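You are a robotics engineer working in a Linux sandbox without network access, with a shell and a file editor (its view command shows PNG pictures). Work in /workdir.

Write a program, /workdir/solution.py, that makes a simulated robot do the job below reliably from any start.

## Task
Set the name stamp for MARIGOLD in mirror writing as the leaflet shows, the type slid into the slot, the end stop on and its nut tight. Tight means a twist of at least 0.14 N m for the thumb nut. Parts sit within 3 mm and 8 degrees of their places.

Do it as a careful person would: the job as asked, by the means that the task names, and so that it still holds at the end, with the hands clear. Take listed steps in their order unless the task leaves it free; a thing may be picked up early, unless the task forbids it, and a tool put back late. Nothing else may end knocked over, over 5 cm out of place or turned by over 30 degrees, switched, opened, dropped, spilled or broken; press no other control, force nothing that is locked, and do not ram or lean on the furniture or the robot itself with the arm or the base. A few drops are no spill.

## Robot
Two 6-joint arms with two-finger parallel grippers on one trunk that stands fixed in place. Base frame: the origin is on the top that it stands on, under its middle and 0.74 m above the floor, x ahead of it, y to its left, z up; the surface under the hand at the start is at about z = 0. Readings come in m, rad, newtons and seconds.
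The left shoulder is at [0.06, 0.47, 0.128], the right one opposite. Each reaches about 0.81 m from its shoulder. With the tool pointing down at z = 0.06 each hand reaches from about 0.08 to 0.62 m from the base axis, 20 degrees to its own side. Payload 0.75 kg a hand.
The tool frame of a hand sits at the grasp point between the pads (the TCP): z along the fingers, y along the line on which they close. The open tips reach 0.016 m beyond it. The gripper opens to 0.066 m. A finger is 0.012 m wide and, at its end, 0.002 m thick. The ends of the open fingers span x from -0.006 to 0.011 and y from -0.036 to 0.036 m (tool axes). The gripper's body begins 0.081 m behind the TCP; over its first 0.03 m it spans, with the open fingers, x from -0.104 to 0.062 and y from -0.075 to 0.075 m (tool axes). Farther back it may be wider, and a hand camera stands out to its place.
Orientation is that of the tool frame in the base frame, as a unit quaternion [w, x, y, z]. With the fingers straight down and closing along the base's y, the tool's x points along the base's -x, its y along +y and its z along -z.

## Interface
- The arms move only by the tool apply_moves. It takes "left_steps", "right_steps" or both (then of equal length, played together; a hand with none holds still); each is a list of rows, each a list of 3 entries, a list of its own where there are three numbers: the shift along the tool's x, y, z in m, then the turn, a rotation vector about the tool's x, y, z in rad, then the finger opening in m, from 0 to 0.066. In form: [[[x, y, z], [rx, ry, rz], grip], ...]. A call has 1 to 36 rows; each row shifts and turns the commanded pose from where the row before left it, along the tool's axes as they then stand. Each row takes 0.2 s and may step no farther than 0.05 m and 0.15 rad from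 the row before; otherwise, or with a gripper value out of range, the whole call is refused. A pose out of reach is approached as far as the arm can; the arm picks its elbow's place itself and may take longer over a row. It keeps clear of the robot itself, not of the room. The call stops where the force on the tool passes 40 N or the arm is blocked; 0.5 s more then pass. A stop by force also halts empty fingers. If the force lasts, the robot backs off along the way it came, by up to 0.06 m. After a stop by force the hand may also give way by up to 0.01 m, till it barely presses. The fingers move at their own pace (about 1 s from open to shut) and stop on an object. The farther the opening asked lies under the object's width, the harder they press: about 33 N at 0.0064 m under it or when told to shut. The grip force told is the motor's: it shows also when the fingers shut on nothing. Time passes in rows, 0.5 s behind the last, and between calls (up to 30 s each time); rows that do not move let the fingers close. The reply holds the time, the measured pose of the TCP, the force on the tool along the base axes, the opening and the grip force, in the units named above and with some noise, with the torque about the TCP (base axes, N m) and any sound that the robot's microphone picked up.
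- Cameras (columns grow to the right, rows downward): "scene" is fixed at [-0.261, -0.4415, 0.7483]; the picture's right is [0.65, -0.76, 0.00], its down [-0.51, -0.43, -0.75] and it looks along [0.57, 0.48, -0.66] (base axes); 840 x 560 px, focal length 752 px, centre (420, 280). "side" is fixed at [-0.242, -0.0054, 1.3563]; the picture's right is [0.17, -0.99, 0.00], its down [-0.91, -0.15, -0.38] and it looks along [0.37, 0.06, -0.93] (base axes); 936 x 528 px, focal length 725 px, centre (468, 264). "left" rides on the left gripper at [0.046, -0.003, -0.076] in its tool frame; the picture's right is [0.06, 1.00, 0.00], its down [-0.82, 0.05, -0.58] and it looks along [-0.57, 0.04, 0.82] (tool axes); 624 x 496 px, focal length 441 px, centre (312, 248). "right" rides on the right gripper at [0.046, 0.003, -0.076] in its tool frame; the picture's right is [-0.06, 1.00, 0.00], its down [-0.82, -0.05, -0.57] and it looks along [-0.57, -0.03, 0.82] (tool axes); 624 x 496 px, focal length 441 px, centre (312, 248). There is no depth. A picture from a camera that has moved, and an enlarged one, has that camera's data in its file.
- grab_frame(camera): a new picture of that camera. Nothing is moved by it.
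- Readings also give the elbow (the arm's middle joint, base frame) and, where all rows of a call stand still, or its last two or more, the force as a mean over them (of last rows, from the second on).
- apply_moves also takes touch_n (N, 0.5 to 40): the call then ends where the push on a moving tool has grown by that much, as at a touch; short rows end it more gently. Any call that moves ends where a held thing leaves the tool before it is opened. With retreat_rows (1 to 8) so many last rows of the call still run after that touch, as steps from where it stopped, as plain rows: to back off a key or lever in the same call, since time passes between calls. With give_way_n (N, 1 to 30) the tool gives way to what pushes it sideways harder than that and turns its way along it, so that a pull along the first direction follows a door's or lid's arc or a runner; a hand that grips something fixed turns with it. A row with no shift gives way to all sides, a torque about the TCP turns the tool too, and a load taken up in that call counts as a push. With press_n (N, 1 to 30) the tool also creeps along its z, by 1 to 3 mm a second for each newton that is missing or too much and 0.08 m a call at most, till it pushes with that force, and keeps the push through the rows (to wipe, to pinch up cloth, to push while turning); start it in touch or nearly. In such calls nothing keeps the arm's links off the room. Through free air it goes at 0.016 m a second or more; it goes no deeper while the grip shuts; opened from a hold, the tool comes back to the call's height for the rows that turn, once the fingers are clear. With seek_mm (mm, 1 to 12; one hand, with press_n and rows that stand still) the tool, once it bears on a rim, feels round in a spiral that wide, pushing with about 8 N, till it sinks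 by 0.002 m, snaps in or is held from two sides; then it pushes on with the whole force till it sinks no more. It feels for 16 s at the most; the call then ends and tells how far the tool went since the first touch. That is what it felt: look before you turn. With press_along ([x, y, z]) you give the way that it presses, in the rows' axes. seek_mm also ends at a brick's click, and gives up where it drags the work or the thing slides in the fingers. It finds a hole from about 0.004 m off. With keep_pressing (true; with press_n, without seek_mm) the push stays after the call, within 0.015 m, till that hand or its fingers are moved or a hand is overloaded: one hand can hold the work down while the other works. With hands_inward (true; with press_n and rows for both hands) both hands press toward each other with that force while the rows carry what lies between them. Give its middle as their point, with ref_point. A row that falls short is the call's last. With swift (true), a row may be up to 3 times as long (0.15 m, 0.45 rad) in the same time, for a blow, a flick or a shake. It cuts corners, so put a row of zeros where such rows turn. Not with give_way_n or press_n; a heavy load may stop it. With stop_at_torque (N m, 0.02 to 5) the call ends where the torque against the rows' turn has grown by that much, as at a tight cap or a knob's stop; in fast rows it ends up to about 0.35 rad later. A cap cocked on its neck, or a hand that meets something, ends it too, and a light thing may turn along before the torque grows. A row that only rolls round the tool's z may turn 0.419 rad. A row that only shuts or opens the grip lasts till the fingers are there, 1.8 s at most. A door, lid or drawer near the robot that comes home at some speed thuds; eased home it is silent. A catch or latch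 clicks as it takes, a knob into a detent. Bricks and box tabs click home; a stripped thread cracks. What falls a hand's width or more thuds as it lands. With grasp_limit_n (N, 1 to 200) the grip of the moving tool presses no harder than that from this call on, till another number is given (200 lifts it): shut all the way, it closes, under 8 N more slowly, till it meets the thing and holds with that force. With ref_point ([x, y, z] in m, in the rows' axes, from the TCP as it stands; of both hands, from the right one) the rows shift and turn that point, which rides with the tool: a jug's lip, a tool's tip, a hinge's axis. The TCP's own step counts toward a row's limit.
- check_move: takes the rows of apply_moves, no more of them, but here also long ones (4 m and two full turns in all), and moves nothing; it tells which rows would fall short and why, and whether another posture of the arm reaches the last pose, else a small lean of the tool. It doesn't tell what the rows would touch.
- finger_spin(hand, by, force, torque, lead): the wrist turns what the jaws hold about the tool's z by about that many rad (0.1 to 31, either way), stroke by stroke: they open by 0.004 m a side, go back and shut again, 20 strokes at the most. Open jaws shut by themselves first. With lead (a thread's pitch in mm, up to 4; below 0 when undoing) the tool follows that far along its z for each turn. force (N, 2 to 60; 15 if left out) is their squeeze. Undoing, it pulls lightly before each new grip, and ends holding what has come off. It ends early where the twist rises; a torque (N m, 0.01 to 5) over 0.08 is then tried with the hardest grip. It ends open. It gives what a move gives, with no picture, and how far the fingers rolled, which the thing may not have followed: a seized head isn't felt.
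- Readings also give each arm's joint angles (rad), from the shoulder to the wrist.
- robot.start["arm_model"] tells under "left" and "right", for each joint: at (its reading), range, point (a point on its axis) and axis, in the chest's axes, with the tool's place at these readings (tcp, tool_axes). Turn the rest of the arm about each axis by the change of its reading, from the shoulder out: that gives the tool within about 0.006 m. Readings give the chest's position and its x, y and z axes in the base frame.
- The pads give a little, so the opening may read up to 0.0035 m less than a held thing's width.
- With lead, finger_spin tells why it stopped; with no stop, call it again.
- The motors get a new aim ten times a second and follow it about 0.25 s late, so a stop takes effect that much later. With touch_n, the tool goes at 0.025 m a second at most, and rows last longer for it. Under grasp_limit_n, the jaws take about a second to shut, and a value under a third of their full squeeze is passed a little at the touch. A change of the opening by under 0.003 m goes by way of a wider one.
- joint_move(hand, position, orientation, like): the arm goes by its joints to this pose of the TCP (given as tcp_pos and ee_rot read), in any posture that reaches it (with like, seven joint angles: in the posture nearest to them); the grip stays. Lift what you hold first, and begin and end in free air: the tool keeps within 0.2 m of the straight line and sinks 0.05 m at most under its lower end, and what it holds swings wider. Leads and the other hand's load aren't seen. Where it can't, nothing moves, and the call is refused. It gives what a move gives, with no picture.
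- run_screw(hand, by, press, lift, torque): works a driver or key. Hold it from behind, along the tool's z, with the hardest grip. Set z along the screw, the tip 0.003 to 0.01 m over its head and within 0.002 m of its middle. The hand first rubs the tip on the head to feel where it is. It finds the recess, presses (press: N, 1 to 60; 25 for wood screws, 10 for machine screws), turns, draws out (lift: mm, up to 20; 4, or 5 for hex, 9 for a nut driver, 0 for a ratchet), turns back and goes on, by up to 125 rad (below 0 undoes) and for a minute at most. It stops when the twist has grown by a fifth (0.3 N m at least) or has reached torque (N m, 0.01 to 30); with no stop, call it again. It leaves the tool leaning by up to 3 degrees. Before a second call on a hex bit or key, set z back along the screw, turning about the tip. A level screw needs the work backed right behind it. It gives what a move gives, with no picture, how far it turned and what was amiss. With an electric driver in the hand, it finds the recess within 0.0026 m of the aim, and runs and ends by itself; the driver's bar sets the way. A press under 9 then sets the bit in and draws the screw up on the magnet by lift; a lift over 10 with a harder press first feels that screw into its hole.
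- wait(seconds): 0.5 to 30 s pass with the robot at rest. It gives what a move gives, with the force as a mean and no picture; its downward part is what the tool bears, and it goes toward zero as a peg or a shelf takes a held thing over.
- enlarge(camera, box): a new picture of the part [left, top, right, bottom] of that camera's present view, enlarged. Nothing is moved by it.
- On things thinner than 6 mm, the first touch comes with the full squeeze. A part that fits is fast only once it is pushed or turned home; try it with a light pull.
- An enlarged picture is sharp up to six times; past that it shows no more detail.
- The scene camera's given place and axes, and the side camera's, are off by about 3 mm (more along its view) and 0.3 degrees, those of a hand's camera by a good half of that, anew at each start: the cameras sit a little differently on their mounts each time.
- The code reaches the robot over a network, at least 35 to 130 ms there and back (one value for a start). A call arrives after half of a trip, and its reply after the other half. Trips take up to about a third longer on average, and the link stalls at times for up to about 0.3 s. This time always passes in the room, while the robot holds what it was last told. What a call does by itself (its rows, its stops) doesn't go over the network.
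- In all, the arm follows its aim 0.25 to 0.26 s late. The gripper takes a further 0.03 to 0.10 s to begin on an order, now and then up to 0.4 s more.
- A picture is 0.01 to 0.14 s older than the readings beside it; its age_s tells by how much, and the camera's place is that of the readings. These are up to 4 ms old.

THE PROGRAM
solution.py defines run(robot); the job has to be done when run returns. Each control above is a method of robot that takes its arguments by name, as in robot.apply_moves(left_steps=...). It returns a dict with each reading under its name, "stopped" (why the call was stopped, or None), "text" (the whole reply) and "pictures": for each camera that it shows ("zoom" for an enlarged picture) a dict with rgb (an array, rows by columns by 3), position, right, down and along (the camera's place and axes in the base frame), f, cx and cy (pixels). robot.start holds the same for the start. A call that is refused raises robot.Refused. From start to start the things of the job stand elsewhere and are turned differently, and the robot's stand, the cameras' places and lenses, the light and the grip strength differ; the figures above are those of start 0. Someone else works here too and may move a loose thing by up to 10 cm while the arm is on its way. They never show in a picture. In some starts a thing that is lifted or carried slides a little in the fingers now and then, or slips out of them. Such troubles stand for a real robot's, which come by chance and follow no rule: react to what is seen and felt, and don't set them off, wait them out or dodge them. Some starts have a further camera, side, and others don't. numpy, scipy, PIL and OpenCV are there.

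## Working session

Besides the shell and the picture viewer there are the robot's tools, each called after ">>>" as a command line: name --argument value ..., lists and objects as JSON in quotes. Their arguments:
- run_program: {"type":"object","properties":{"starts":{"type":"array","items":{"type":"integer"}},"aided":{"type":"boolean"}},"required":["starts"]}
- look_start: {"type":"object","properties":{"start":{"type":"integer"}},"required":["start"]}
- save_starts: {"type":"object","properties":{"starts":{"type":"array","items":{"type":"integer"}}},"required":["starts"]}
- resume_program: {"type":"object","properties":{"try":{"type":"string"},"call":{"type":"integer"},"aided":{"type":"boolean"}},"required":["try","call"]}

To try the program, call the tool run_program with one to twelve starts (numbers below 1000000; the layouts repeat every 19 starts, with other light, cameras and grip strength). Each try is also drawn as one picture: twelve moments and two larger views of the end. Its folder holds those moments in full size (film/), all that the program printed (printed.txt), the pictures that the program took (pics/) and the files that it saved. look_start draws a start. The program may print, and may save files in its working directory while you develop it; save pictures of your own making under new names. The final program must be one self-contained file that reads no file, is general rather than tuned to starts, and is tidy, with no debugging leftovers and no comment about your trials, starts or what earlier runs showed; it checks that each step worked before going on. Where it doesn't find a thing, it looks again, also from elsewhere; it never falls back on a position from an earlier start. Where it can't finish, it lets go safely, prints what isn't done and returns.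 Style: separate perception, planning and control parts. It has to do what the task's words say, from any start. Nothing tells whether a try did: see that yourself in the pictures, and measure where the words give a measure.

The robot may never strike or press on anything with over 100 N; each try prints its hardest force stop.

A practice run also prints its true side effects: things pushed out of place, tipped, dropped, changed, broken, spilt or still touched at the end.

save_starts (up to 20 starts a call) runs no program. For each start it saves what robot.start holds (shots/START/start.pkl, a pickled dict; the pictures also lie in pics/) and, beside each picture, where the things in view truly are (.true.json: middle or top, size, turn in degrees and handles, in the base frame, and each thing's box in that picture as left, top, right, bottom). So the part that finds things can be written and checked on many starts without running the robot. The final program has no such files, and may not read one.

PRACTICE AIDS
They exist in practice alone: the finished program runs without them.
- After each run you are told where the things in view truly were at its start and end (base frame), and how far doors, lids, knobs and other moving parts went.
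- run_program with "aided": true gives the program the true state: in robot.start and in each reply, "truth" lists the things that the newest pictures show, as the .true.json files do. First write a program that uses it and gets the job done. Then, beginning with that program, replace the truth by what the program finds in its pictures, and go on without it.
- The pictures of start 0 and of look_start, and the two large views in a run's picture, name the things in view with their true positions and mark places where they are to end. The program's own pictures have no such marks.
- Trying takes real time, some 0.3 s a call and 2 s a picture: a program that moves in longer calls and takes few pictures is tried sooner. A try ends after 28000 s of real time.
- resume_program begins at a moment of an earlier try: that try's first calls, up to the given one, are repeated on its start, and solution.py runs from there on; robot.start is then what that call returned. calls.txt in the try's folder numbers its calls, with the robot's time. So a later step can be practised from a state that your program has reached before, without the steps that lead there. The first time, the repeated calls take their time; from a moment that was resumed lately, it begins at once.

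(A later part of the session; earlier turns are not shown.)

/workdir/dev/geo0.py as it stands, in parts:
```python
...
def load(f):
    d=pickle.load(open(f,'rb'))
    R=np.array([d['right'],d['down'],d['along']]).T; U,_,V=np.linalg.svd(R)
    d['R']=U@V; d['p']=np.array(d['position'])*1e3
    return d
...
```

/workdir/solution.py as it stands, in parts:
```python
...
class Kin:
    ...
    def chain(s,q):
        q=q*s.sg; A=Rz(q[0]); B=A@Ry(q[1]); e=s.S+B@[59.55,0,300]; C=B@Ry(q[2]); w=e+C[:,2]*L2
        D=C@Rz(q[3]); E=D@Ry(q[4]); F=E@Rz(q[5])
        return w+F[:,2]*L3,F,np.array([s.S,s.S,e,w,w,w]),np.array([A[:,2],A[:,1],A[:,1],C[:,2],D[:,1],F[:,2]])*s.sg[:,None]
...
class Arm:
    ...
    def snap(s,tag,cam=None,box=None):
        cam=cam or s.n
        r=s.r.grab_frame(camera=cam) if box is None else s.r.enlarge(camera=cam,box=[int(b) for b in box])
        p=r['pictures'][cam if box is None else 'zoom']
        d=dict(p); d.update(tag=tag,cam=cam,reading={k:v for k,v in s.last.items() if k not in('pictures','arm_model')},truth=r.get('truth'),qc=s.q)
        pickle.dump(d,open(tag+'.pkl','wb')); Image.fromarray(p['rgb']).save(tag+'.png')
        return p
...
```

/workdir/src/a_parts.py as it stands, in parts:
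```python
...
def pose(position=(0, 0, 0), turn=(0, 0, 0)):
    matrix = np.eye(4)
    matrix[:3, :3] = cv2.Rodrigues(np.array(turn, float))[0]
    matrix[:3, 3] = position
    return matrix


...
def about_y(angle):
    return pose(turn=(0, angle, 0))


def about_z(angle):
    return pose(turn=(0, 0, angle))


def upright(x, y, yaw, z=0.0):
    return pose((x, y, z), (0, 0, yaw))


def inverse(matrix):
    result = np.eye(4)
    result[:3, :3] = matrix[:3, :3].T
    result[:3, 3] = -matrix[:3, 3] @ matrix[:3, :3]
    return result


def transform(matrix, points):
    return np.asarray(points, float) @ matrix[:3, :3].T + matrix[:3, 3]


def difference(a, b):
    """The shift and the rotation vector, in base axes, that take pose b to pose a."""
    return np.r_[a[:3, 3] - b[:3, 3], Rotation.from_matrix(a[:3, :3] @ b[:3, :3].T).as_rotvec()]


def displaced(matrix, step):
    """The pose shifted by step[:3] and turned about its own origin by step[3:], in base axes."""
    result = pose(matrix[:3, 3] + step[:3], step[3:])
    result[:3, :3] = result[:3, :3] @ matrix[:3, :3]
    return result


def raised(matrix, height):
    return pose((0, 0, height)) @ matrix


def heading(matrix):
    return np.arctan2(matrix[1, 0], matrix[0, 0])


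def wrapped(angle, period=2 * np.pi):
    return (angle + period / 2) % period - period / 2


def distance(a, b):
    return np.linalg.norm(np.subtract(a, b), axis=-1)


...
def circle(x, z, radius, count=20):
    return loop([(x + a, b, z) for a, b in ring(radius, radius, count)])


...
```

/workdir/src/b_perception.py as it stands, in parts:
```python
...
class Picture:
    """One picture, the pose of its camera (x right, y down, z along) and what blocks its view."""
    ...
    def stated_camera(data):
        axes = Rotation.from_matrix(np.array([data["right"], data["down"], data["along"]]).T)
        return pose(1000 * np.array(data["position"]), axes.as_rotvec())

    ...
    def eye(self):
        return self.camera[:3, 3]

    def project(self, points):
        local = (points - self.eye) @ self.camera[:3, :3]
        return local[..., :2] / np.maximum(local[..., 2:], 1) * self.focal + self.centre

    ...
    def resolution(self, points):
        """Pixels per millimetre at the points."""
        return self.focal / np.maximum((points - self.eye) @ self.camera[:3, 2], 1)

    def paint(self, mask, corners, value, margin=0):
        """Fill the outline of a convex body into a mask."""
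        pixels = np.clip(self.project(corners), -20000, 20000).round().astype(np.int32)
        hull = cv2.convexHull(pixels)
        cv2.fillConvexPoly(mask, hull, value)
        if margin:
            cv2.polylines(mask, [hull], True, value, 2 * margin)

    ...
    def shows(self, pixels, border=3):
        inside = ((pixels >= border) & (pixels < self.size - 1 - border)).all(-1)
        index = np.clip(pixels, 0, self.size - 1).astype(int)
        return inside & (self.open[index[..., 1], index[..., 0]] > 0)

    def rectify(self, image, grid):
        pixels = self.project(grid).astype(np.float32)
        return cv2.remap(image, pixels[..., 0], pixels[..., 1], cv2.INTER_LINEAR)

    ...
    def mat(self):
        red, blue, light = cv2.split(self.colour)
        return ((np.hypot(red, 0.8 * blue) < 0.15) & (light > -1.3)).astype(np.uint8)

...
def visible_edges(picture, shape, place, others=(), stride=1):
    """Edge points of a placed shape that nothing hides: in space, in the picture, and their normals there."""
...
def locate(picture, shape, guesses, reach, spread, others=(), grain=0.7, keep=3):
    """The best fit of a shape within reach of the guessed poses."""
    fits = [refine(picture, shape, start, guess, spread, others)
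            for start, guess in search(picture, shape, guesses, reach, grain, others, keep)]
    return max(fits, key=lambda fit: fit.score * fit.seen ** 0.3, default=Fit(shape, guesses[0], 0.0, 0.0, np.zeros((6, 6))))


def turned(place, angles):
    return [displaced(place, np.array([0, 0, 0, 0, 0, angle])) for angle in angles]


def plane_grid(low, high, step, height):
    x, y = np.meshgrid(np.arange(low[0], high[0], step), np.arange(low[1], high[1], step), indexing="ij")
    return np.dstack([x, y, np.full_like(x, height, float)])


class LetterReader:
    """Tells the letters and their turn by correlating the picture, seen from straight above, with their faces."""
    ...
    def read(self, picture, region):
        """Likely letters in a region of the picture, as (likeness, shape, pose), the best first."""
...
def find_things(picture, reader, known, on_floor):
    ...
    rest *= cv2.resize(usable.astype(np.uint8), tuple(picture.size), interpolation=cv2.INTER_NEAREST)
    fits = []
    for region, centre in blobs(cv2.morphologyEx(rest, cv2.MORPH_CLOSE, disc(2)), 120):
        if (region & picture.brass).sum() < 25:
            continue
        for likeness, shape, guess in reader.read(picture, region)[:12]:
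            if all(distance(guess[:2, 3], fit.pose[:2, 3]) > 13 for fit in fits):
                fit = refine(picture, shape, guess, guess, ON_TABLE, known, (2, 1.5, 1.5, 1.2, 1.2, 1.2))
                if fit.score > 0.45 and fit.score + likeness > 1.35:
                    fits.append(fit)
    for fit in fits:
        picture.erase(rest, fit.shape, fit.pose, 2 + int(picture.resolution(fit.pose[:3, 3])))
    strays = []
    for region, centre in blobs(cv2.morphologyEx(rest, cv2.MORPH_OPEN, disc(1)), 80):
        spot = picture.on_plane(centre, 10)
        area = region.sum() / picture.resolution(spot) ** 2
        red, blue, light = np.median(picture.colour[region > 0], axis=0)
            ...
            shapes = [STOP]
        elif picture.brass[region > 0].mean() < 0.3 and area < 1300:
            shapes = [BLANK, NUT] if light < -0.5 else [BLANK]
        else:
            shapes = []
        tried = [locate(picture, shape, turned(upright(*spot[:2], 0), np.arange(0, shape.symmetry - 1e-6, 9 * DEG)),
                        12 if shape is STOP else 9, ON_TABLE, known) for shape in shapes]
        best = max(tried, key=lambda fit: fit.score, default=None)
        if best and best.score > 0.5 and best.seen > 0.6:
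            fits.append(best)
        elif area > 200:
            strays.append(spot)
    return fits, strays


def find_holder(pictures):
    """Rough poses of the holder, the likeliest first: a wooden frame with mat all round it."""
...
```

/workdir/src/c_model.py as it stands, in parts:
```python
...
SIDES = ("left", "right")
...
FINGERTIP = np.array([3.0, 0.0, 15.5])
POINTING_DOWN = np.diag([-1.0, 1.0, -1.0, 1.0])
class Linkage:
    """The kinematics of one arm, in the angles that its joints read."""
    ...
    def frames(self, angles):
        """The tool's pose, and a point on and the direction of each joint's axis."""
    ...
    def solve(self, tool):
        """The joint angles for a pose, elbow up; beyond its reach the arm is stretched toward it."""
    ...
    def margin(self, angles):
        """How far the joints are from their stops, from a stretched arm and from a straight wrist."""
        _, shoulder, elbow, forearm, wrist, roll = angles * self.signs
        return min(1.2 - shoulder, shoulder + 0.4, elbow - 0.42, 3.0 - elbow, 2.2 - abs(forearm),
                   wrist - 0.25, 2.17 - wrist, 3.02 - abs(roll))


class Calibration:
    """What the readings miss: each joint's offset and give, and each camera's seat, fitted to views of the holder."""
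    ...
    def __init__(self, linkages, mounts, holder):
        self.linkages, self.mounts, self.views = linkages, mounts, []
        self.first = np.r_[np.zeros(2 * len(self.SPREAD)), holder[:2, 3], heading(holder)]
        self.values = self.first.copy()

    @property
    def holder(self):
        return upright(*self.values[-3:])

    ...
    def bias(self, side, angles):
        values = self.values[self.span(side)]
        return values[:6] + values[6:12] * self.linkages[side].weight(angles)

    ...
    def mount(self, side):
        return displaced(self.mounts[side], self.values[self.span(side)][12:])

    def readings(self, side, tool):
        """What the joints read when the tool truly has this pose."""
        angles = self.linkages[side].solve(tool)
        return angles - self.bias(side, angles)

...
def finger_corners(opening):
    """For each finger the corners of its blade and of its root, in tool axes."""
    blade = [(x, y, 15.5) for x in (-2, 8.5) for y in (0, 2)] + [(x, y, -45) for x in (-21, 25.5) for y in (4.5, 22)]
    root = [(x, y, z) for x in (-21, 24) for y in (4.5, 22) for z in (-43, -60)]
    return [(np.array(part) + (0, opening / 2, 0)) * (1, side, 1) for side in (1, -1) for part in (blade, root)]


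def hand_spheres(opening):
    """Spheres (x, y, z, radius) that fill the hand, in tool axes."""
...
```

```bash
cd /workdir; python3 - <<'E'
s=open('src/b_perception.py').read()
s=s.replace("if fit.score > 0.45 and fit.score + likeness > 1.35:","if fit.score > 0.7 and fit.score + likeness > 1.58 and fit.seen > 0.7:")
s=s.replace("best.score > 0.5 and best.seen > 0.6","best.score > 0.72 and best.seen > 0.75")
s+='''
class Thing:
    """A thing whose place is known."""

    def __init__(self, shape, place, margin=0.0):
        self.shape, self.pose, self.margin = shape, place, margin

    @property
    def middle(self):
        return transform(self.pose, self.shape.middle)

    @property
    def standing(self):
        return self.pose[2, 2] > 0.95

    def gap(self, points):
        return self.shape.gap(transform(inverse(self.pose), points))


class Scene:
    """What the pictures have told so far: the holder, the parts in it, the loose things and the free floor."""

    CELL, LOW, HIGH = 5.0, (-80, -480), (640, 540)
    NEAREST_LEAFLET, LEAFLET_LEAN = 380.0, 0.27
    STANDS = ((0, 0, 50), (60, 470, 105), (60, -470, 105))

    def __init__(self):
        self.reader = LetterReader()
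        self.holder, self.set, self.loose, self.strays = None, [], [], []
        self.floor = plane_grid(self.LOW, self.HIGH, self.CELL, 0)
        self.seen_free = np.zeros(self.floor.shape[:2], bool)
        self.seen_close = np.zeros(self.floor.shape[:2], bool)
        self.backdrop = np.full(self.floor.shape[1], self.NEAREST_LEAFLET)

    @property
    def fixed(self):
        return [self.holder] + self.set

    def backdrop_at(self, y):
        return np.interp(y, self.floor[0, :, 1], self.backdrop)

    def on_floor(self, points, margin=0.0):
        """Whether loose parts may lie at these points."""
        x, y = points[..., 0], points[..., 1]
        free = (x > self.LOW[0] + margin) & (x < np.maximum(self.backdrop_at(y), 480) + 45 - margin) & (np.abs(y - 30) < 480)
        for stand_x, stand_y, radius in self.STANDS:
            free &= np.hypot(x - stand_x, y - stand_y) > radius + margin
        return free

    def note_floor(self, picture):
        """Mark where a picture shows bare mat; the leaflets stand where the bare mat ends."""
        self.seen_free |= picture.rectify(picture.mat * picture.open * 255, self.floor) > 200
        free = ndimage.binary_opening(self.seen_free, np.ones((2, 2))) | (self.floor[..., 0] < self.NEAREST_LEAFLET)
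        blocked = ndimage.binary_opening(np.pad(~free, ((0, 12), (0, 0)), constant_values=True), np.ones((11, 1)))
        self.backdrop = ndimage.median_filter(self.LOW[0] + self.CELL * blocked.argmax(0), 15)

    def note_things(self, picture):
        """Bring the loose things up to date with a picture; returns those that it shows."""
        fits, strays = find_things(picture, self.reader, self.fixed, self.on_floor)
        self.loose = [thing for thing in self.loose if not self.shows_bare(picture, thing.middle)]
        self.strays = [spot for spot in self.strays if not self.shows_bare(picture, spot)]
        shown = []
        for fit in sorted(fits, key=lambda entry: entry.score):
            found = Thing(fit.shape, fit.pose)
            self.loose = [thing for thing in self.loose if distance(thing.middle, found.middle) > 14
                          and (thing.shape is not found.shape or found.shape is BLANK)] + [found]
            shown.append(found)
        for spot in strays:
            self.strays = [other for other in self.strays if distance(other, spot) > 20] + [spot]
        self.strays = [spot for spot in self.strays if all(thing.gap(spot[None])[0] > 12 for thing in self.loose)]
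        self.seen_close |= self.well_shown(picture, self.floor + (0, 0, 13))
        return [thing for thing in shown if thing in self.loose]

    @staticmethod
    def well_shown(picture, points):
        """Whether a part at each of the points would be wholly in the picture and large enough to tell."""
        room = cv2.distanceTransform(np.pad(picture.open, 1), cv2.DIST_L2, 3)[1:-1, 1:-1]
        scale = picture.resolution(points)
        steep = (picture.eye[2] - points[..., 2]) / distance(points, picture.eye)
        ahead = (points - picture.eye) @ picture.camera[:3, 2] > 30
        return ahead & (picture.rectify(room, points) > 22 * scale) & (scale * np.sqrt(np.maximum(steep, 0)) > 1.1) & (steep > 0.6)

    @staticmethod
    def shows_bare(picture, point):
        pixels = picture.project(point + np.array(list(product((-5, 0, 5), (-5, 0, 5), (0,)))))
        if not picture.shows(pixels).all():
            return False
        return picture.mat[pixels[:, 1].astype(int), pixels[:, 0].astype(int)].all()

'''
open('src/b_perception.py','w').write(s)
E
cat > src/d_planning.py <<'E'

# ======================================================================================
# Planning
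# ======================================================================================

Grasp = namedtuple("Grasp", "hold width cost")
Pick = namedtuple("Pick", "side grasp opening goal cost")
Load = namedtuple("Load", "shape seat")
APPROACH, LIFT = 45.0, 42.0


def pointing(yaw, tilt):
    """The tool pointing down, its camera away from the yaw direction, then leant toward its camera by tilt."""
    return about_z(yaw) @ POINTING_DOWN @ about_y(tilt)


def grasps(shape, tilts):
    """Ways to hold a shape: the tool's pose in the shape's frame. The first of each pair suits the holder."""
    if shape is NUT:
        sides = [(yaw, 2 * NUT_RADIUS, (0, 0, 4.5), 0) for yaw in np.arange(0, 360, 20)]
    elif shape is STOP:
        sides = [(yaw, 2 * FOOT, (-26, 0, 9.5), 0) for yaw in (0, 180)] + [(yaw, STOP_BLOCK + 34, (-26.5, 0, 9.5), 1) for yaw in (90, 270)]
    else:
        sides = [(yaw, 2 * BODY, (0, 0, 12.5), 0) for yaw in (0, 180)] + [(yaw, shape.width, (0, 0, 12.5), 1) for yaw in (90, 270)]
    tip = FINGERTIP * (0, 1, 1) if shape is NUT else FINGERTIP
    return [Grasp(pose(point) @ pointing(yaw * DEG, tilt * DEG) @ pose(-tip), width, crosswise)
            for yaw, width, point, crosswise in sides for tilt in tilts]


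class Planner:
    """Chooses grasps, views and routes that the arms reach and that touch nothing."""

    def __init__(self, scene, calibration):
        self.scene, self.calibration = scene, calibration

    def posture(self, side, tool, margin=0.0):
        """The joint readings for a tool pose, or None where the arm can't take it."""
        angles = self.calibration.readings(side, tool)
        return angles if self.calibration.linkages[side].margin(angles) >= margin else None

    def clearance(self, side, angles, opening, load=None, ignore=()):
        """The least room between the arm, with what it holds, and everything round it."""
        linkage = self.calibration.linkages[side]
        tool, joints, _ = linkage.frames(angles + self.calibration.bias(side, angles))
        spheres = hand_spheres(opening)
        points = [transform(tool, spheres[:, :3]), np.linspace(joints[3], joints[2], 6)[1:]]
        radii = [spheres[:, 3], np.full(5, 36)]
        if load:
            points.append(transform(tool @ load.seat, load.shape.corners))
            radii.append(np.zeros(len(load.shape.corners)))
        points, radii = np.vstack(points), np.concatenate(radii)
        x, y, z = points.T
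        leaflet = np.min([self.scene.backdrop_at(y + shift * (radii + 10)) for shift in (-1, 0, 1)], axis=0)
        gaps = [np.where(radii > 5, z, z + 10), leaflet + self.scene.LEAFLET_LEAN * z - x, np.hypot(x, y) - 24]
        gaps += [np.maximum(np.hypot(x - stand_x, y - stand_y) - radius, z - 1.2 * radius) for stand_x, stand_y, radius in Scene.STANDS]
        least = (np.min(gaps, axis=0) - radii).min()
        low = z - radii < 75
        if low.any():
            points, radii = points[low], radii[low]
            for thing in self.scene.fixed + self.scene.loose:
                if thing not in ignore and distance(thing.middle, tool[:3, 3]) < 200 + thing.shape.size[0] / 2:
                    least = min(least, (thing.gap(points) - radii).min())
        return least

    def room(self, side, tools, opening, ignore=(), margin=0.03):
        """The least clearance over some tool poses, or None where one is out of reach."""
        postures = [self.posture(side, tool, margin) for tool in tools]
        if any(angles is None for angles in postures):
            return None
        return min(self.clearance(side, angles, opening, ignore=ignore) for angles in postures)

    def route(self, side, start, goal, opening, load=None):
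        """Postures to pass on the way from one posture to another: as low a way as is clear."""
        linkage = self.calibration.linkages[side]
        needed = min(16, *(self.clearance(side, angles, opening, load) - 1 for angles in (start, goal)))
        ends = [linkage.tool(angles) for angles in (start, goal)]
        best, most = [goal], -np.inf
        for detour, height in product((False, True), (0, 20, 45, 80, 130)):
            level = min(end[2, 3] for end in ends) + height
            stops = [linkage.solve(raised(end, max(0, level - end[2, 3]))) for end in ends]
            if detour:
                middle = linkage.solve(pose((250, 0.45 * linkage.shoulder[1], level + 30)) @ pointing(0, 0))
                stops.insert(1, np.r_[middle[:5], (start[5] + goal[5]) / 2])
            stops = [start] + [stop for stop in stops if linkage.margin(stop) > -0.05] + [goal]
            least = np.inf
            for a, b in chain(stops):
                steps = int(distance(linkage.tool(a)[:3, 3], linkage.tool(b)[:3, 3]) / 15 + np.abs(a - b).max() / 0.15) + 1
                for angles in np.linspace(a, b, steps + 1)[1:]:
                    least = min(least, self.clearance(side, angles, opening, load))
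                    if least < min(most, needed):
                        break
            if least >= needed:
                return stops[1:]
            if least > most:
                best, most = stops[1:], least
        return best

    def view(self, side, now, target, reach, yaw=None, tilt=10 * DEG, row=-0.3):
        """A posture from which the hand's camera sees a target, reach away, above the fingertips in its picture."""
        sight = transform(self.calibration.mount(side), reach * np.array([0, np.sin(row), np.cos(row)]))
        options = []
        for turn, lean in product(np.arange(0, 360, 15) * DEG, np.arange(-30, 46, 7.5) * DEG):
            angles = self.posture(side, pose(target) @ pointing(turn, lean) @ pose(-sight), 0.05)
            if angles is not None:
                away = 0.15 * np.abs(angles - now).max() if yaw is None else abs(wrapped(turn - yaw))
                options.append((away + abs(lean - tilt), angles))
        options.sort(key=lambda option: option[0])
        return next((angles for _, angles in options if self.clearance(side, angles, 66) > 22), None)

    def pick_cost(self, side, thing, grasp):
        """How awkward it is to take a thing so, and the opening to come with; None where it can't be done."""
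        tool = thing.pose @ grasp.hold
        if tool[2, 2] > -0.6:
            return None
        way = [tool, tool @ pose((0, 0, -APPROACH / 2)), tool @ pose((0, 0, -APPROACH)), raised(tool, LIFT)]
        for spare in (24, 17, 11):
            room = self.room(side, way, grasp.width + spare, [thing])
            if room is None:
                return None
            if room > spare / 3:
                return (24 - spare) / 8 + max(0, 12 - room) / 6 + (np.arccos(-tool[2, 2]) / (25 * DEG)) ** 2, grasp.width + spare
        return None

    def best_pick(self, thing, options, place_cost, goals, avoid=()):
        """The cheapest way to take a thing with one of the grasps and set it at one of the goals."""
        picks = []
        for side, grasp in product(SIDES, options):
            if any(side == other.side and np.allclose(grasp.hold, other.grasp.hold) for other in avoid):
                continue
            taking = self.pick_cost(side, thing, grasp)
            for goal in goals if taking else ():
                setting = place_cost(side, grasp, goal)
                if setting is not None:
                    picks.append(Pick(side, grasp, taking[1], goal, taking[0] + setting + grasp.cost))
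        return min(picks, key=lambda pick: pick.cost, default=None)

E
cat > src/e_control.py <<'E'

# ======================================================================================
# Control
# ======================================================================================

JOINT_READINGS = [0, 1, 3, 4, 5, 6]


class Link:
    """The robot's calls, with the newest readings kept."""

    def __init__(self, robot):
        self.robot, self.readings = robot, dict(robot.start)

    def call(self, name, **arguments):
        reply = getattr(self.robot, name)(**arguments)
        self.readings.update({key: value for key, value in reply.items() if key.startswith(SIDES)})
        return reply

    def angles(self, side):
        return np.array(self.readings[side + "_joint angles"])[JOINT_READINGS]

    def frame(self, camera):
        return self.call("grab_frame", camera=camera)["pictures"][camera]


class Arm:
    """Moves one arm. Its joints stick, so each is aimed past its goal by the lag that it shows."""

    LAG_UP = np.array([0.003, 0.002, 0.005, 0.003, 0.002, 0.003])
    LAG_DOWN = np.array([-0.003, -0.02, -0.006, -0.003, -0.003, -0.003])
    EASE = np.array([0.004, 0.004, 0.005, 0.012, 0.012, 0.012])

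    def __init__(self, link, side, calibration):
        self.link, self.side, self.calibration = link, side, calibration
        self.linkage = calibration.linkages[side]
        self.aim, self.grip = self.angles, min(self.opening, 66.0)
        self.lag_up, self.lag_down = self.LAG_UP.copy(), self.LAG_DOWN.copy()
        self.load = None

    @property
    def angles(self):
        return self.link.angles(self.side)

    @property
    def tool(self):
        return self.calibration.tool(self.side, self.angles)

    @property
    def opening(self):
        return 1000 * self.link.readings[self.side + "_opening"]

    def look(self):
        data = self.link.frame(self.side)
        tool = self.tool
        picture = Picture(data, tool @ self.calibration.mount(self.side))
        for corners in finger_corners(self.opening):
            picture.paint(picture.open, transform(tool, corners), 0, 7)
        return picture

    def swing(self, angles):
        """Go by the joints to a posture in free air; this also tells the robot's aim exactly."""
        tool = self.linkage.tool(angles)
        x, y, z, w = Rotation.from_matrix(tool[:3, :3]).as_quat().tolist()
        self.link.call("joint_move", hand=self.side, position=(tool[:3, 3] / 1000).tolist(), orientation=[w, x, y, z],
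                       like=np.insert(angles, 2, 0).tolist())
        self.aim = angles

    def play(self, aims, grip=None, **options):
        """Send a row for each of the aims; returns why the robot stopped, if it did."""
        self.grip = self.grip if grip is None else float(np.clip(grip, 0, 66))
        for first in range(0, len(aims), 36):
            tools = [self.linkage.tool(aim) for aim in [self.aim] + list(aims[first:first + 36])]
            steps = [difference(inverse(a) @ b, np.eye(4)) for a, b in chain(tools)]
            rows = [[(step[:3] / 1000).tolist(), step[3:].tolist(), self.grip / 1000] for step in steps]
            reply = self.link.call("apply_moves", **{self.side + "_steps": rows}, **options)
            self.aim = aims[first:first + 36][-1]
            if reply["stopped"]:
                self.aim = self.angles
                return reply["stopped"]
        return None

    def follow(self, postures, speed, grip=None, **options):
        """Pass through the postures at up to speed (mm a second), gently at both ends."""
        postures = np.array([self.angles] + list(postures))
        dense = np.vstack([postures[:1]] + [np.linspace(a, b, 2 + int(np.abs(a - b).max() / 0.05))[1:] for a, b in chain(postures)])
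        steps = np.array([difference(b, a) for a, b in chain([self.linkage.tool(angles) for angles in dense])])
        effort = np.maximum(np.linalg.norm(steps[:, :3], axis=1) / (0.2 * speed), np.linalg.norm(steps[:, 3:], axis=1) / 0.12)
        marks = np.r_[0, np.cumsum(effort + 1e-9)]
        count = int(np.ceil(marks[-1])) + 2
        paces = np.minimum(1, np.minimum(np.arange(count) + 1, count - np.arange(count)) / 2.5)
        path = np.array([np.interp(np.cumsum(paces) / paces.sum() * marks[-1], marks, column) for column in dense.T]).T
        lag, aims = np.clip(self.aim - postures[0], 2 * self.LAG_DOWN, 2 * self.LAG_UP + 0.005), []
        for before, angles in chain(np.vstack([postures[:1], path])):
            moved = angles - before
            lag = lag + np.minimum(1, np.abs(moved) / 0.002) * (np.where(moved > 0, self.lag_up, self.lag_down) - lag)
            aims.append(angles + lag)
        return self.play(aims + aims[-1:], grip, **options)

    def glide(self, tool, speed=50, grip=None, **options):
        """Move the tool along a straight line to a pose."""
        start = self.tool
        step = difference(tool, start)
        shares = np.linspace(0, 1, 2 + int(np.linalg.norm(step[:3]) / 10))[1:]
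        return self.follow([self.calibration.readings(self.side, displaced(start, share * step)) for share in shares],
                           speed, grip, **options)

    def error(self, goal, seat):
        return difference(goal, self.tool @ seat)

    def nudge(self, error, point, tolerance):
        """One small correction of a point that rides with the tool, made mostly with the light wrist joints."""
        angles = self.angles
        jacobian = self.linkage.jacobian(angles + self.calibration.bias(self.side, angles), point) / tolerance[:, None]
        change = np.linalg.solve(jacobian.T @ jacobian + np.diag(0.25 / self.EASE ** 2), jacobian.T @ (error / tolerance))
        up = np.maximum(self.aim + 0.8 * change, angles + change + 0.7 * self.lag_up)
        down = np.minimum(self.aim + 0.8 * change, angles + change + 0.7 * self.lag_down)
        aim = np.where(np.abs(change) < 0.0008, self.aim, np.where(change > 0, up, down))
        aim = angles + np.clip(aim - angles, self.LAG_DOWN - 0.025, self.LAG_UP + 0.025)
        return self.play([aim, aim])

    def settle(self, goal, seat, tolerance, tries=10):
        """Bring the frame that sits so on the tool to the goal, within the tolerance in each base axis."""
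        for attempt in range(tries + 1):
            error = self.error(goal, seat)
            if (np.abs(error) <= tolerance).all():
                return True
            if attempt == tries or self.nudge(error, (self.tool @ seat)[:3, 3], tolerance):
                return False

    def set_grip(self, grip, **options):
        return self.play([self.aim], grip, **options)

E
cat > src/f_job.py <<'E'

class Unfinished(Exception):
    """A step could not be done."""


class Job:
    def __init__(self, robot):
        self.link, self.scene = Link(robot), Scene()
        linkages = {side: Linkage(side) for side in SIDES}
        mounts = {side: inverse(linkages[side].tool(self.link.angles(side))) @ Picture.stated_camera(robot.start["pictures"][side])
                  for side in SIDES}
        self.fixed_cameras = [name for name in robot.start["pictures"] if name not in SIDES]
        self.calibration = Calibration(linkages, mounts, upright(330, 0, -90 * DEG))
        self.scene.holder = Thing(HOLDER, self.calibration.holder)
        self.planner = Planner(self.scene, self.calibration)
        self.arms = {side: Arm(self.link, side, self.calibration) for side in SIDES}
        self.working = None

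    # ---- getting about

    def rest_posture(self, side):
        linkage = self.calibration.linkages[side]
        return linkage.solve(pose((320, 0.8 * linkage.shoulder[1], 230)) @ pointing(0, 0))

    def travel(self, arm, angles, grip=None):
        """Take an arm to a posture round everything, the other arm having made way."""
        if self.working not in (None, arm):
            self.park(self.working)
        self.working = arm
        opening = max(arm.opening, grip or 0)
        return arm.follow(self.planner.route(arm.side, arm.angles, angles, opening, arm.load), 110 if arm.load else 170, grip)

    def park(self, arm):
        self.travel(arm, self.rest_posture(arm.side))
        self.working = None

    # ---- looking

    def note_holder(self, arm, picture, reach=8, others=()):
        """Find the holder in a hand's picture and improve the calibration with it."""
        wide = reach > 20
        guesses = [raised(guess, height) for guess in turned(self.calibration.holder, np.arange(-10, 11, 2.5) * DEG if wide else (0,))
                   for height in ((-20, -10, 0, 10, 20) if wide else (0,))]
        fit = locate(picture, HOLDER, guesses, reach, np.r_[[reach] * 3, [reach / 250] * 3], others, 1.3 if wide else 0.8)
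        if fit.score < 0.7 or fit.seen < 0.08:
            return False
        self.calibration.add(arm.side, arm.angles, picture.camera, fit)
        self.scene.holder.pose = self.calibration.holder
        picture.camera = arm.tool @ self.calibration.mount(arm.side)
        return True

    def look_at(self, arm, target, reach, **manner):
        angles = self.planner.view(arm.side, arm.angles, target, reach, **manner)
        if angles is None:
            return None
        self.travel(arm, angles, 66)
        return arm.look()

    def calibrate(self, arm):
        """Learn an arm's errors from views of the holder, first from afar and then from close by."""
        outward = -90 * DEG if arm.side == "left" else 90 * DEG
        views = ((0, 240, 0, 0), (60, 190, 100, 0), (-70, 150, 180, 15), (75, 140, 180, 10), (0, 280, 90, 25),
                 (-70, 150, 0, -15), (75, 140, 0, -10), (0, 200, -70, 0))
        good = 0
        for along, reach, yaw, tilt in views:
            target = transform(self.calibration.holder, (along, 0, SLOT_FLOOR))
            picture = self.look_at(arm, target, reach if good else 240, yaw=outward - np.sign(outward) * yaw * DEG, tilt=tilt * DEG)
            if picture and self.note_holder(arm, picture, 50 if good < 1 else 25 if good < 3 else 12):
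                good += 1
                if good > 3:
                    self.scene.note_floor(picture)
                    self.scene.note_things(picture)
        if good < 4:
            raise Unfinished("the holder was not found")

    def survey(self, arm):
        """Look over the part of the table that is nearer to this arm."""
        sign = 1 if arm.side == "left" else -1
        for x, y in ((430, 90), (380, 270), (230, 260), (100, 230), (110, 70), (240, 80)):
            picture = self.look_at(arm, np.array([x, sign * y, 10]), 290, tilt=20 * DEG, row=-0.2)
            if picture:
                self.note_holder(arm, picture, 12)
                self.scene.note_floor(picture)
                self.scene.note_things(picture)

    def prepare(self):
        for arm in self.arms.values():
            arm.swing(self.rest_posture(arm.side))
        pictures = [Picture(self.link.frame(name)) for name in self.fixed_cameras]
        for picture in pictures:
            self.scene.note_floor(picture)
        self.calibration.start_from(find_holder(pictures)[0])
        self.scene.holder.pose = self.calibration.holder
        for arm in self.arms.values():
            self.calibrate(arm)
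            self.survey(arm)

E
python3 - <<'E'
s=open('/workdir/src/c_model.py').read()
s=s.replace("""        self.first = np.r_[np.zeros(2 * len(self.SPREAD)), holder[:2, 3], heading(holder)]
        self.values = self.first.copy()
""","""        self.start_from(holder)

    def start_from(self, holder):
        self.first = np.r_[np.zeros(2 * len(self.SPREAD)), holder[:2, 3], heading(holder)]
        self.values = self.first.copy()
""")
open('/workdir/src/c_model.py','w').write(s)
E
cat > src/z_debug.py <<'E'

# ---------------------------------------------------------------- development only
import pickle, time, sys
np.set_printoptions(precision=1, suppress=True, linewidth=220)
DBG = dict(n=0, calls=0, t0=time.time(), job=None, verbose=False)
def log(*a): print(f"[{DBG['calls']}]", *a, flush=True)
_call = Link.call
def call(self, name, **kw):
    r = _call(self, name, **kw); DBG['calls'] += 1; DBG['last'] = r
    if r.get('stopped'): log('STOPPED', name, r['stopped'])
    extra = [l for l in r['text'].split('\n') if l and not l.startswith(('t:', 'left', 'right', 'chest', 'truth'))]
    if extra and name not in ('grab_frame', 'enlarge'): log('TEXT', name, ' / '.join(extra)[:400])
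    return r
Link.call = call
_look = Arm.look
def look(self):
    p = _look(self); DBG['n'] += 1; p.tag = f"p{DBG['n']:03d}"; p.drawn = p.rgb[..., ::-1].copy(); p.drawn[p.open == 0, 0] = 70
    pickle.dump(dict(png=cv2.imencode('.png', p.rgb)[1], f=p.focal, centre=p.centre, camera=p.camera, tool=self.tool, opening=self.opening, side=self.side, angles=self.angles, call=DBG['calls']), open(p.tag + '.pkl', 'wb'))
    save(p); return p
Arm.look = look
def save(p): cv2.imwrite(p.tag + '.jpg', p.drawn)
def mark(p, fit, colour=(255, 0, 255)):
    if not hasattr(p, 'drawn'): return
    pts, px, _ = visible_edges(p, fit.shape, fit.pose)
    for u in px[p.shows(px)]: cv2.circle(p.drawn, tuple(int(x) for x in u.round()), 0, colour)
    u = np.clip(p.project(transform(fit.pose, fit.shape.middle)), 10, p.size - 60)
    if hasattr(fit, 'score'): cv2.putText(p.drawn, f"{fit.shape.name[-3:]} {fit.score:.2f}", (int(u[0]) + 15, int(u[1])), 0, .45, (255, 255, 0), 1)
    save(p)
_find = find_things
def find_things(p, *a):
    fits, strays = _find(p, *a)
    for f in fits: mark(p, f)
    if hasattr(p, 'drawn'):
        for x in strays: cv2.circle(p.drawn, tuple(int(v) for v in p.project(x)), 14, (0, 0, 255), 1)
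        save(p)
    return fits, strays
_add = Calibration.add
def add(self, side, angles, camera, fit):
    d = difference(fit.pose, self.holder); _add(self, side, angles, camera, fit)
    if DBG['verbose']: log(f"  holder p{DBG['n']:03d} {side} sc {fit.score:.2f} seen {fit.seen:.2f}", d[:3], d[3:] / DEG)
Calibration.add = add
def dump(job, name='state.pkl'):
    c, s = job.calibration, job.scene
    pickle.dump(dict(first=c.first, values=c.values, views=c.views, mounts=c.mounts, loose=[(t.shape.name, t.pose) for t in s.loose], set=[(t.shape.name, t.pose) for t in s.set], strays=s.strays, free=s.seen_free, close=s.seen_close, backdrop=s.backdrop,
                     arms={k: (a.aim, a.grip) for k, a in job.arms.items()}, working=job.working and job.working.side, calls=DBG['calls']), open(name, 'wb'))
def things(job):
    for t in job.scene.loose: log('  ', t.shape.name, t.middle, round(heading(t.pose) / DEG))
    log('  strays', job.scene.strays, 'holder', job.calibration.values[-3:] / [1, 1, DEG])
E
cat > src/x1.py <<'E'
def run(robot):
    DBG['verbose']=True
    job=Job(robot); job.prepare(); things(job); dump(job)
    log(job.calibration.values[:36].reshape(2,-1)*np.r_[[1e3]*12,1,1,1,[1e3]*3]); log(job.scene.backdrop[::8]); log(time.time()-DBG['t0'])
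E
cat > build.sh <<'E'
#!/bin/bash
cd /workdir; cat src/[a-f]_*.py "$@" > solution.py; python3 -m py_compile solution.py
E
chmod +x build.sh; ./build.sh src/z_debug.py src/x1.py
```

```text
(no output)
```

>>> run_program --starts '[0,13]'

```text
start 0: the program ran to its end; ended at 113 s after 61 calls; force stops 0; side effects: none; picture: runs/007_start0/film.png
truly, at the start (base frame, m): blank spacer middle [0.176, -0.006, 0.011], turned -104.0 degrees; letter d type middle [0.152, -0.106, 0.013], turned -126.0 degrees; letter l type middle [0.251, 0.119, 0.013], turned -24.0 degrees; letter o type middle [0.259, -0.099, 0.013], turned 166.0 degrees; letter g type middle [0.136, 0.27, 0.013], turned -177.0 degrees; letter i type middle [0.231, -0.293, 0.013], turned 77.0 degrees; letter r type middle [0.49, 0.054, 0.013], turned -137.0 degrees; letter a type middle [0.225, 0.007, 0.013], turned -72.0 degrees; letter m type middle [0.262, 0.169, 0.013], turned 163.0 degrees; blank spacer middle [0.232, -0.196, 0.011], turned -49.0 degrees; end stop middle [0.106, 0.061, 0.01], turned 135.0 degrees; thumb nut middle [0.184, 0.145, 0.007], turned 27.0 degrees; letter n type middle [0.39, -0.24, 0.013], turned -94.0 degrees; type holder middle [0.335, 0.02, 0.021], turned -90.0 degrees; letter e type middle [0.39, 0.28, 0.013], turned -87.0 degrees; knurled nut middle [0.43, -0.45, 0.005], turned -90.0 degrees
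truly, at the end (base frame, m): blank spacer middle [0.176, -0.006, 0.011], turned -104.0 degrees; letter d type middle [0.152, -0.106, 0.013], turned -126.0 degrees; letter l type middle [0.251, 0.119, 0.013], turned -24.0 degrees; letter o type middle [0.259, -0.099, 0.013], turned 166.0 degrees; letter g type middle [0.136, 0.27, 0.013], turned -177.0 degrees; letter i type middle [0.231, -0.293, 0.013], turned 77.0 degrees; letter r type middle [0.49, 0.054, 0.013], turned -137.0 degrees; letter a type middle [0.225, 0.007, 0.013], turned -72.0 degrees; letter m type middle [0.262, 0.169, 0.013], turned 163.0 degrees; blank spacer middle [0.232, -0.196, 0.011], turned -49.0 degrees; end stop middle [0.106, 0.061, 0.01], turned 135.0 degrees; thumb nut middle [0.184, 0.145, 0.007], turned 27.0 degrees; type holder middle [0.335, 0.02, 0.021], turned -90.0 degrees; letter e type middle [0.39, 0.28, 0.013], turned -87.0 degrees; leaflet middle [0.526, 0.329, 0.133], turned -91.0 degrees; letter n type middle [0.39, -0.24, 0.013], turned -94.0 degrees
c 0.99 seen 0.09 [ 0.9 -0.  -0.6] [-0.1 -0.5  0. ]
[32]   holder p014 left sc 0.95 seen 0.64 [ 0.3 -0.1 -0.3] [-0.1 -0.3  0. ]
[35]   holder p015 right sc 0.95 seen 0.65 [ 1.4 11.2  3.1] [1.8 1.1 0.3]
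[37]   holder p016 right sc 0.94 seen 0.54 [-3.5 -1.9 -0.6] [0.1 0.7 0.1]
[39]   holder p017 right sc 0.94 seen 0.58 [-0.2 -1.3 -1.3] [-0.2  0.3  0. ]
[41]   holder p018 right sc 0.94 seen 0.41 [-1.4  0.4 -1.4] [-0.3  0.1  0.1]
[43]   holder p019 right sc 0.94 seen 0.92 [ 1.  -0.8  0.7] [ 0.1  0.3 -0.1]
[45]   holder p020 right sc 0.96 seen 0.36 [0.1 0.7 1.3] [-0.3  0.6  0.1]
[47]   holder p021 right sc 0.94 seen 0.83 [-0.7 -0.4 -0.1] [-0.1  0.3  0.2]
[49]   holder p022 right sc 0.96 seen 0.62 [-0.6  0.5 -0.6] [-0.1  0.2  0.1]
[51]   holder p023 right sc 0.89 seen 0.90 [0.4 0.4 0.4] [0.1 0.5 0. ]
[53]   holder p024 right sc 0.97 seen 0.39 [-0.4  0.3  0.7] [ 0.4  0.6 -0. ]
[55]   holder p025 right sc 0.98 seen 0.26 [1. 1. 3.] [0.9 0.1 0.1]
[59]   holder p027 right sc 0.98 seen 0.20 [0.3 0.  0.9] [-0.5  0.3 -0.2]
[61]   holder p028 right sc 0.95 seen 0.93 [ 0.3 -0.3 -0.1] [-0. -0.  0.]
[61]    letter G [133.4 266.9  12. ] -177
[61]    letter R [484.7  48.2  12. ] -139
[61]    letter E [388.1 274.2  12. ] -88
[61]    letter M [259.  165.3  12. ] 163
[61]    letter L [248.2 116.5  12. ] -25
[61]    letter I [ 227.4 -295.4   12. ] 76
[61]    letter N [ 386.6 -243.3   12. ] 86
[61]    blank [174.1  -9.1  10.5] 75
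[61]    end stop [103.9  59.3   9.2] 134
[61]    letter D [ 149.8 -108.6   12. ] -127
[61]    blank [ 229.5 -199.8   10.6] 131
[61]    thumb nut [182.5 142.1   6.5] 0
[61]    letter O [ 256.9 -101.7   12. ] 166
[61]    letter A [223.1   4.8  12. ] -73
[61]   strays [array([29.4, 20.3, 10. ]), array([152.5, 423.2,  10. ]), array([ 67.5, 370.5,  10. ]), array([427.8, 125.9,  10. ]), array([498. , 128.4,  10. ]), array([445.2, 270.3,  10. ]), array([29.1, -5.9, 10. ]), array([ 546.5, -243.4,   10. ]), array([  89.4, -372.8,   10. ]), array([-11.5, -42.7,  10. ]), array([-55.6, -16.9,  10. ]), array([ 17.9, -43.3,  10. ]), array([528.6, -42.4,  10. ])] holder [332.8  17.2 -90.3]
[61] [[ -8.7 -10.9   6.8  42.6  -6.2  36.6   0.    0.7   0.1   3.2  -2.6   0.    2.3   1.    0.5  -1.5   4.3  -0.4]
 [  7.3  -4.6   4.  -33.2   7.    4.5   0.    0.5   1.8   6.    0.9  -0.    0.2   2.4  -1.7  -2.4   1.4  -0.4]]
[61] [485. 485. 485. 640. 640. 630. 530. 530. 530. 530. 535. 535. 535. 535. 535. 465. 430. 430. 430. 435. 435. 435. 435. 435. 435. 440.]
[61] 77.91267824172974

start 13: the program ran to its end; ended at 113 s after 61 calls; force stops 0; side effects: none; picture: runs/007_start13/film.png
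truly, at the start (base frame, m): blank spacer middle [0.207, 0.119, 0.011], turned -106.0 degrees; letter d type middle [0.128, 0.003, 0.013], turned 133.0 degrees; letter l type middle [0.349, 0.436, 0.013], turned -72.0 degrees; letter o type middle [0.236, -0.153, 0.013], turned -130.0 degrees; letter g type middle [0.347, 0.338, 0.013], turned 44.0 degrees; letter i type middle [0.312, -0.084, 0.013], turned 129.0 degrees; letter r type middle [0.017, 0.222, 0.013], turned 113.0 degrees; letter a type middle [0.096, -0.047, 0.013], turned -22.0 degrees; letter m type middle [0.424, 0.193, 0.013], turned -88.0 degrees; blank spacer middle [0.34, -0.187, 0.011], turned -152.0 degrees; end stop middle [0.224, 0.355, 0.01], turned 21.0 degrees; thumb nut middle [0.162, 0.121, 0.007], turned 83.0 degrees; letter n type middle [0.39, -0.14, 0.013], turned -94.0 degrees; type holder middle [0.335, 0.12, 0.021], turned -90.0 degrees; pattern card middle [0.56, -0.043, 0.076], turned -73.0 degrees; letter e type middle [0.39, 0.38, 0.013], turned -87.0 degrees
truly, at the end (base frame, m): blank spacer middle [0.207, 0.119, 0.011], turned -106.0 degrees; letter d type middle [0.128, 0.003, 0.013], turned 133.0 degrees; letter l type middle [0.349, 0.436, 0.013], turned -72.0 degrees; letter o type middle [0.236, -0.153, 0.013], turned -130.0 degrees; letter g type middle [0.347, 0.338, 0.013], turned 44.0 degrees; letter i type middle [0.312, -0.084, 0.013], turned 129.0 degrees; letter r type middle [0.017, 0.222, 0.013], turned 113.0 degrees; letter a type middle [0.096, -0.047, 0.013], turned -22.0 degrees; letter m type middle [0.424, 0.193, 0.013], turned -88.0 degrees; blank spacer middle [0.34, -0.187, 0.011], turned -152.0 degrees; end stop middle [0.224, 0.355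, 0.01], turned 21.0 degrees; thumb nut middle [0.162, 0.121, 0.007], turned 83.0 degrees; letter e type middle [0.39, 0.38, 0.013], turned -87.0 degrees; letter n type middle [0.39, -0.14, 0.013], turned -94.0 degrees; type holder middle [0.335, 0.12, 0.021], turned -90.0 degrees; leaflet middle [0.557, 0.461, 0.133], turned -85.0 degrees
der p016 right sc 0.95 seen 0.60 [ 2.9 -3.3  0.1] [-0.1  0.5 -0.1]
[39]   holder p017 right sc 0.83 seen 0.41 [ 0.8 12.  -1. ] [-0.1 -0.3  0. ]
[41]   holder p018 right sc 0.90 seen 0.40 [-1.4 -1.6 -2.7] [-0.6 -0.2  0.1]
[43]   holder p019 right sc 0.94 seen 0.91 [-0.3 -0.5 -0.1] [ 0.   0.4 -0.1]
[45]   holder p020 right sc 0.93 seen 0.36 [-0.5 -0.7 -0.9] [-0.1  0.5  0.1]
[47]   holder p021 right sc 0.94 seen 0.83 [ 0.1 -0.4  0.5] [0.2 0.1 0.1]
[49]   holder p022 right sc 0.95 seen 0.65 [ 1.  -0.8 -0.7] [ 0.4 -0.3 -0.1]
[51]   holder p023 right sc 0.93 seen 0.57 [ 0.5 -0.8  0.1] [ 0.4  0.3 -0.2]
[55]   holder p025 right sc 0.96 seen 0.09 [ 0.1  0.9 -4.2] [ 0.1  0.1 -0.1]
[59]   holder p027 right sc 0.92 seen 0.22 [ 0.1 -0.9  1.2] [ 0.3 -0.8  0.1]
[61]   holder p028 right sc 0.94 seen 0.58 [ 0.7 -0.3  0.2] [ 0.1 -0.2 -0. ]
[61]    letter E [387.  378.2  12. ] -88
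[61]    letter L [346.4 434.5  12. ] -72
[61]    end stop [220.5 352.7   9.1] 21
[61]    letter R [ 12.8 220.9  12. ] 112
[61]    letter G [343.  338.4  11.9] 45
[61]    letter M [421.8 193.7  12. ] -88
[61]    blank [ 339.  -188.    10.5] 28
[61]    letter N [ 387.8 -141.6   12. ] 86
[61]    letter A [ 95.6 -48.7  12. ] -21
[61]    blank [205.3 118.8  10.5] 73
[61]    thumb nut [159.9 119.3   6.5] 0
[61]    letter I [312.1 -83.7  12. ] 129
[61]    letter O [ 235.9 -153.1   12. ] 50
[61]    letter D [128.    1.8  12. ] 134
[61]   strays [array([521.5, 255.4,  10. ]), array([372.2,  67. ,  10. ]), array([39.6, 11.2, 10. ]), array([484.1, 259.7,  10. ]), array([489.4, 116.6,  10. ]), array([150.9, 423.3,  10. ]), array([ 67.1, 370.9,  10. ]), array([ 0.8, 40.3, 10. ]), array([21.7, 38.4, 10. ]), array([459. ,  77.7,  10. ]), array([299.7, 176.7,  10. ]), array([472.4, 332.4,  10. ]), array([478.5, 291.5,  10. ]), array([ 428.1, -347.7,   10. ]), array([ 557.2, -219.2,   10. ]), array([479.7,  -5.8,  10. ]), array([ 338.9, -318. ,   10. ]), array([ 221.3, -338.3,   10. ]), array([  93.1, -373. ,   10. ]), array([  6.6, -40.7,  10. ]), array([-29.9, -24.9,  10. ]), array([507.8, -78.8,  10. ])] holder [333.2 120.7 -89.6]
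[61] [[-10.6  -4.4  -1.5  17.8  17.1 -62.2   0.    0.2   0.8   3.3   2.2   0.    1.2   1.8  -1.2   1.3   0.1   0. ]
 [ 12.   -4.5   8.8 -20.5 -17.5  68.    0.    0.1  -0.2   3.5   1.8   0.    1.9   0.6  -2.8   2.9   3.3   0.3]]
[61] [495. 495. 495. 495. 495. 495. 615. 545. 535. 520. 510. 500. 485. 475. 465. 500. 640. 640. 640. 485. 485. 470. 465. 465. 465. 465.]
[61] 77.17439866065979
```

```bash
cd /workdir; ls runs
```

```text
002_start1
003_start0
004_start0
005_start0
005_start17
006_start0
007_start0
007_start13
```

```bash
cd /workdir; sed -i 's/380.0, 0.27/380.0, 0.32/' src/b_perception.py; cat > src/x1.py <<'E'
def tol(x,y,z,tilt,yaw): return np.array([x,y,z,tilt*DEG,tilt*DEG,yaw*DEG])
def show(tag,arm,goal,seat):
    e=arm.error(goal,seat); r=arm.link.readings; s=arm.side
    log(tag,'err',e[:3],e[3:]/DEG,'lag',(arm.aim-arm.angles)*1e3,'F',r[s+'_wrist_force'],'op',round(arm.opening,1),r[s+'_gripper_force'])
_n=Arm.nudge
def nudge(self,e,p,t):
    log('      nudge',e[:3],e[3:]/DEG,'lag',(self.aim-self.angles)*1e3); return _n(self,e,p,t)
Arm.nudge=nudge
def inhand(arm,p,shape,seat,reach=4):
    f=locate(p,shape,[arm.tool@seat],reach,np.r_[[4]*3,[4*DEG]*3],grain=.4); mark(p,f,(0,255,255))
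    d=difference(inverse(arm.tool)@f.pose,seat); log('   inhand',p.tag,round(f.score,2),round(f.seen,2),d[:3],d[3:]/DEG); return f
def run(robot):
    job=Job(robot); job.prepare(); dump(job); DBG['verbose']=True
    P,S=job.planner,job.scene; end=SLOT_END
    for shape in ROW[:4]:
        thing=min((t for t in S.loose if t.shape is shape),key=lambda t:distance(t.middle,S.holder.middle))
        final=end+shape.width/2; end+=shape.width
        def cost(side,g,goal):
            H=S.holder.pose; way=[H@pose((u,0,SLOT_FLOOR+z))@goal@g.hold for u,z in((72,0),(72,30),(final,0))]
            r=P.room(side,way,g.width+8,[S.holder]+S.set); return None if r is None or r<5 else 0
        pick=P.best_pick(thing,[g for g in grasps(shape,range(-35,31,5)) if not g.cost],cost,[about_z(a) for a in np.arange(0,6.2,shape.symmetry)])
        if pick is None: log('no plan',shape.name); end-=shape.width; continue
        arm=job.arms[pick.side]; hold=pick.grasp.hold; seat=inverse(hold); log(shape.name,pick.side,hold[:3,2],hold[:3,0],pick.opening,pick.cost)
        job.travel(arm,P.posture(arm.side,thing.pose@hold@pose((0,0,-APPROACH))),pick.opening)
        show('hover',arm,thing.pose@hold@pose((0,0,-APPROACH)),np.eye(4))
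        p=arm.look(); f=locate(p,shape,[thing.pose],8,np.r_[8,8,3,.5*DEG,.5*DEG,5*DEG]); mark(p,f); log('   seen',p.tag,f.score,difference(f.pose,thing.pose)); T=f.pose
        arm.glide(T@hold@pose((0,0,-18))); show('near',arm,T@hold@pose((0,0,-18)),np.eye(4))
        arm.glide(T@hold,30); show('down',arm,T,seat)
        arm.settle(T,seat,tol(1,1,1.5,1.5,1.5),5); show('settled',arm,T,seat)
        p=arm.look(); f=inhand(arm,p,shape,seat); before=f.pose
        arm.set_grip(0); show('shut',arm,T,seat)
        p=arm.look(); f=inhand(arm,p,shape,seat); seat=inverse(arm.tool)@f.pose
        arm.load=Load(shape,seat); S.loose.remove(thing)
        arm.glide(raised(T@hold,LIFT)); show('lifted',arm,raised(T,LIFT),seat)
        p=arm.look(); f=inhand(arm,p,shape,seat); seat=inverse(arm.tool)@f.pose
        at=lambda H,u,z:H@pose((u,0,SLOT_FLOOR+z))@pick.goal
        H=S.holder.pose
        job.travel(arm,P.posture(arm.side,at(H,72,28)@inverse(seat))); show('over',arm,at(H,72,28),seat)
        arm.glide(at(H,72,10)@inverse(seat),30); show('low',arm,at(H,72,10),seat)
        p=arm.look(); f=inhand(arm,p,shape,seat); seat=inverse(arm.tool)@f.pose
        h=locate(p,HOLDER,[H],4,np.r_[[1.5]*3,[.4*DEG]*3],[Thing(shape,f.pose,1)]+S.set); mark(p,h); d=difference(h.pose,H); log('   local',h.score,h.seen,d[:3],d[3:]/DEG); H=h.pose
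        arm.settle(at(H,72,8),seat,tol(.5,2,2,1,.8),10); show('settled',arm,at(H,72,8),seat)
        arm.glide(at(H,72,-2)@inverse(seat),12); show('in',arm,at(H,72,0),seat)
        p=arm.look(); f=inhand(arm,p,shape,seat)
        for u in [50,30,(final+30)/2,final+10,final,final-5,final-10]:
            arm.glide(at(H,u,-2)@inverse(seat),30); show(f'slide {u:.0f}',arm,at(H,u,0),seat)
        p=arm.look(); f=inhand(arm,p,shape,seat)
        arm.glide(at(H,final,0)@inverse(seat),30); show('relax',arm,at(H,final,0),seat)
        arm.set_grip(30); arm.load=None; show('open',arm,at(H,final,0),seat)
        arm.glide(raised(arm.tool,40)); S.set.append(Thing(shape,at(H,final,0)))
        p=arm.look(); f=locate(p,shape,[at(H,final,0)],10,np.r_[1,8,1,1*DEG,1*DEG,2*DEG],S.fixed[:-1]); mark(p,f); log('   end',p.tag,f.score,transform(inverse(H),f.pose[:3,3]),final)
    job.park(arm)
E
./build.sh src/z_debug.py src/x1.py
```

```text
(no output)
```

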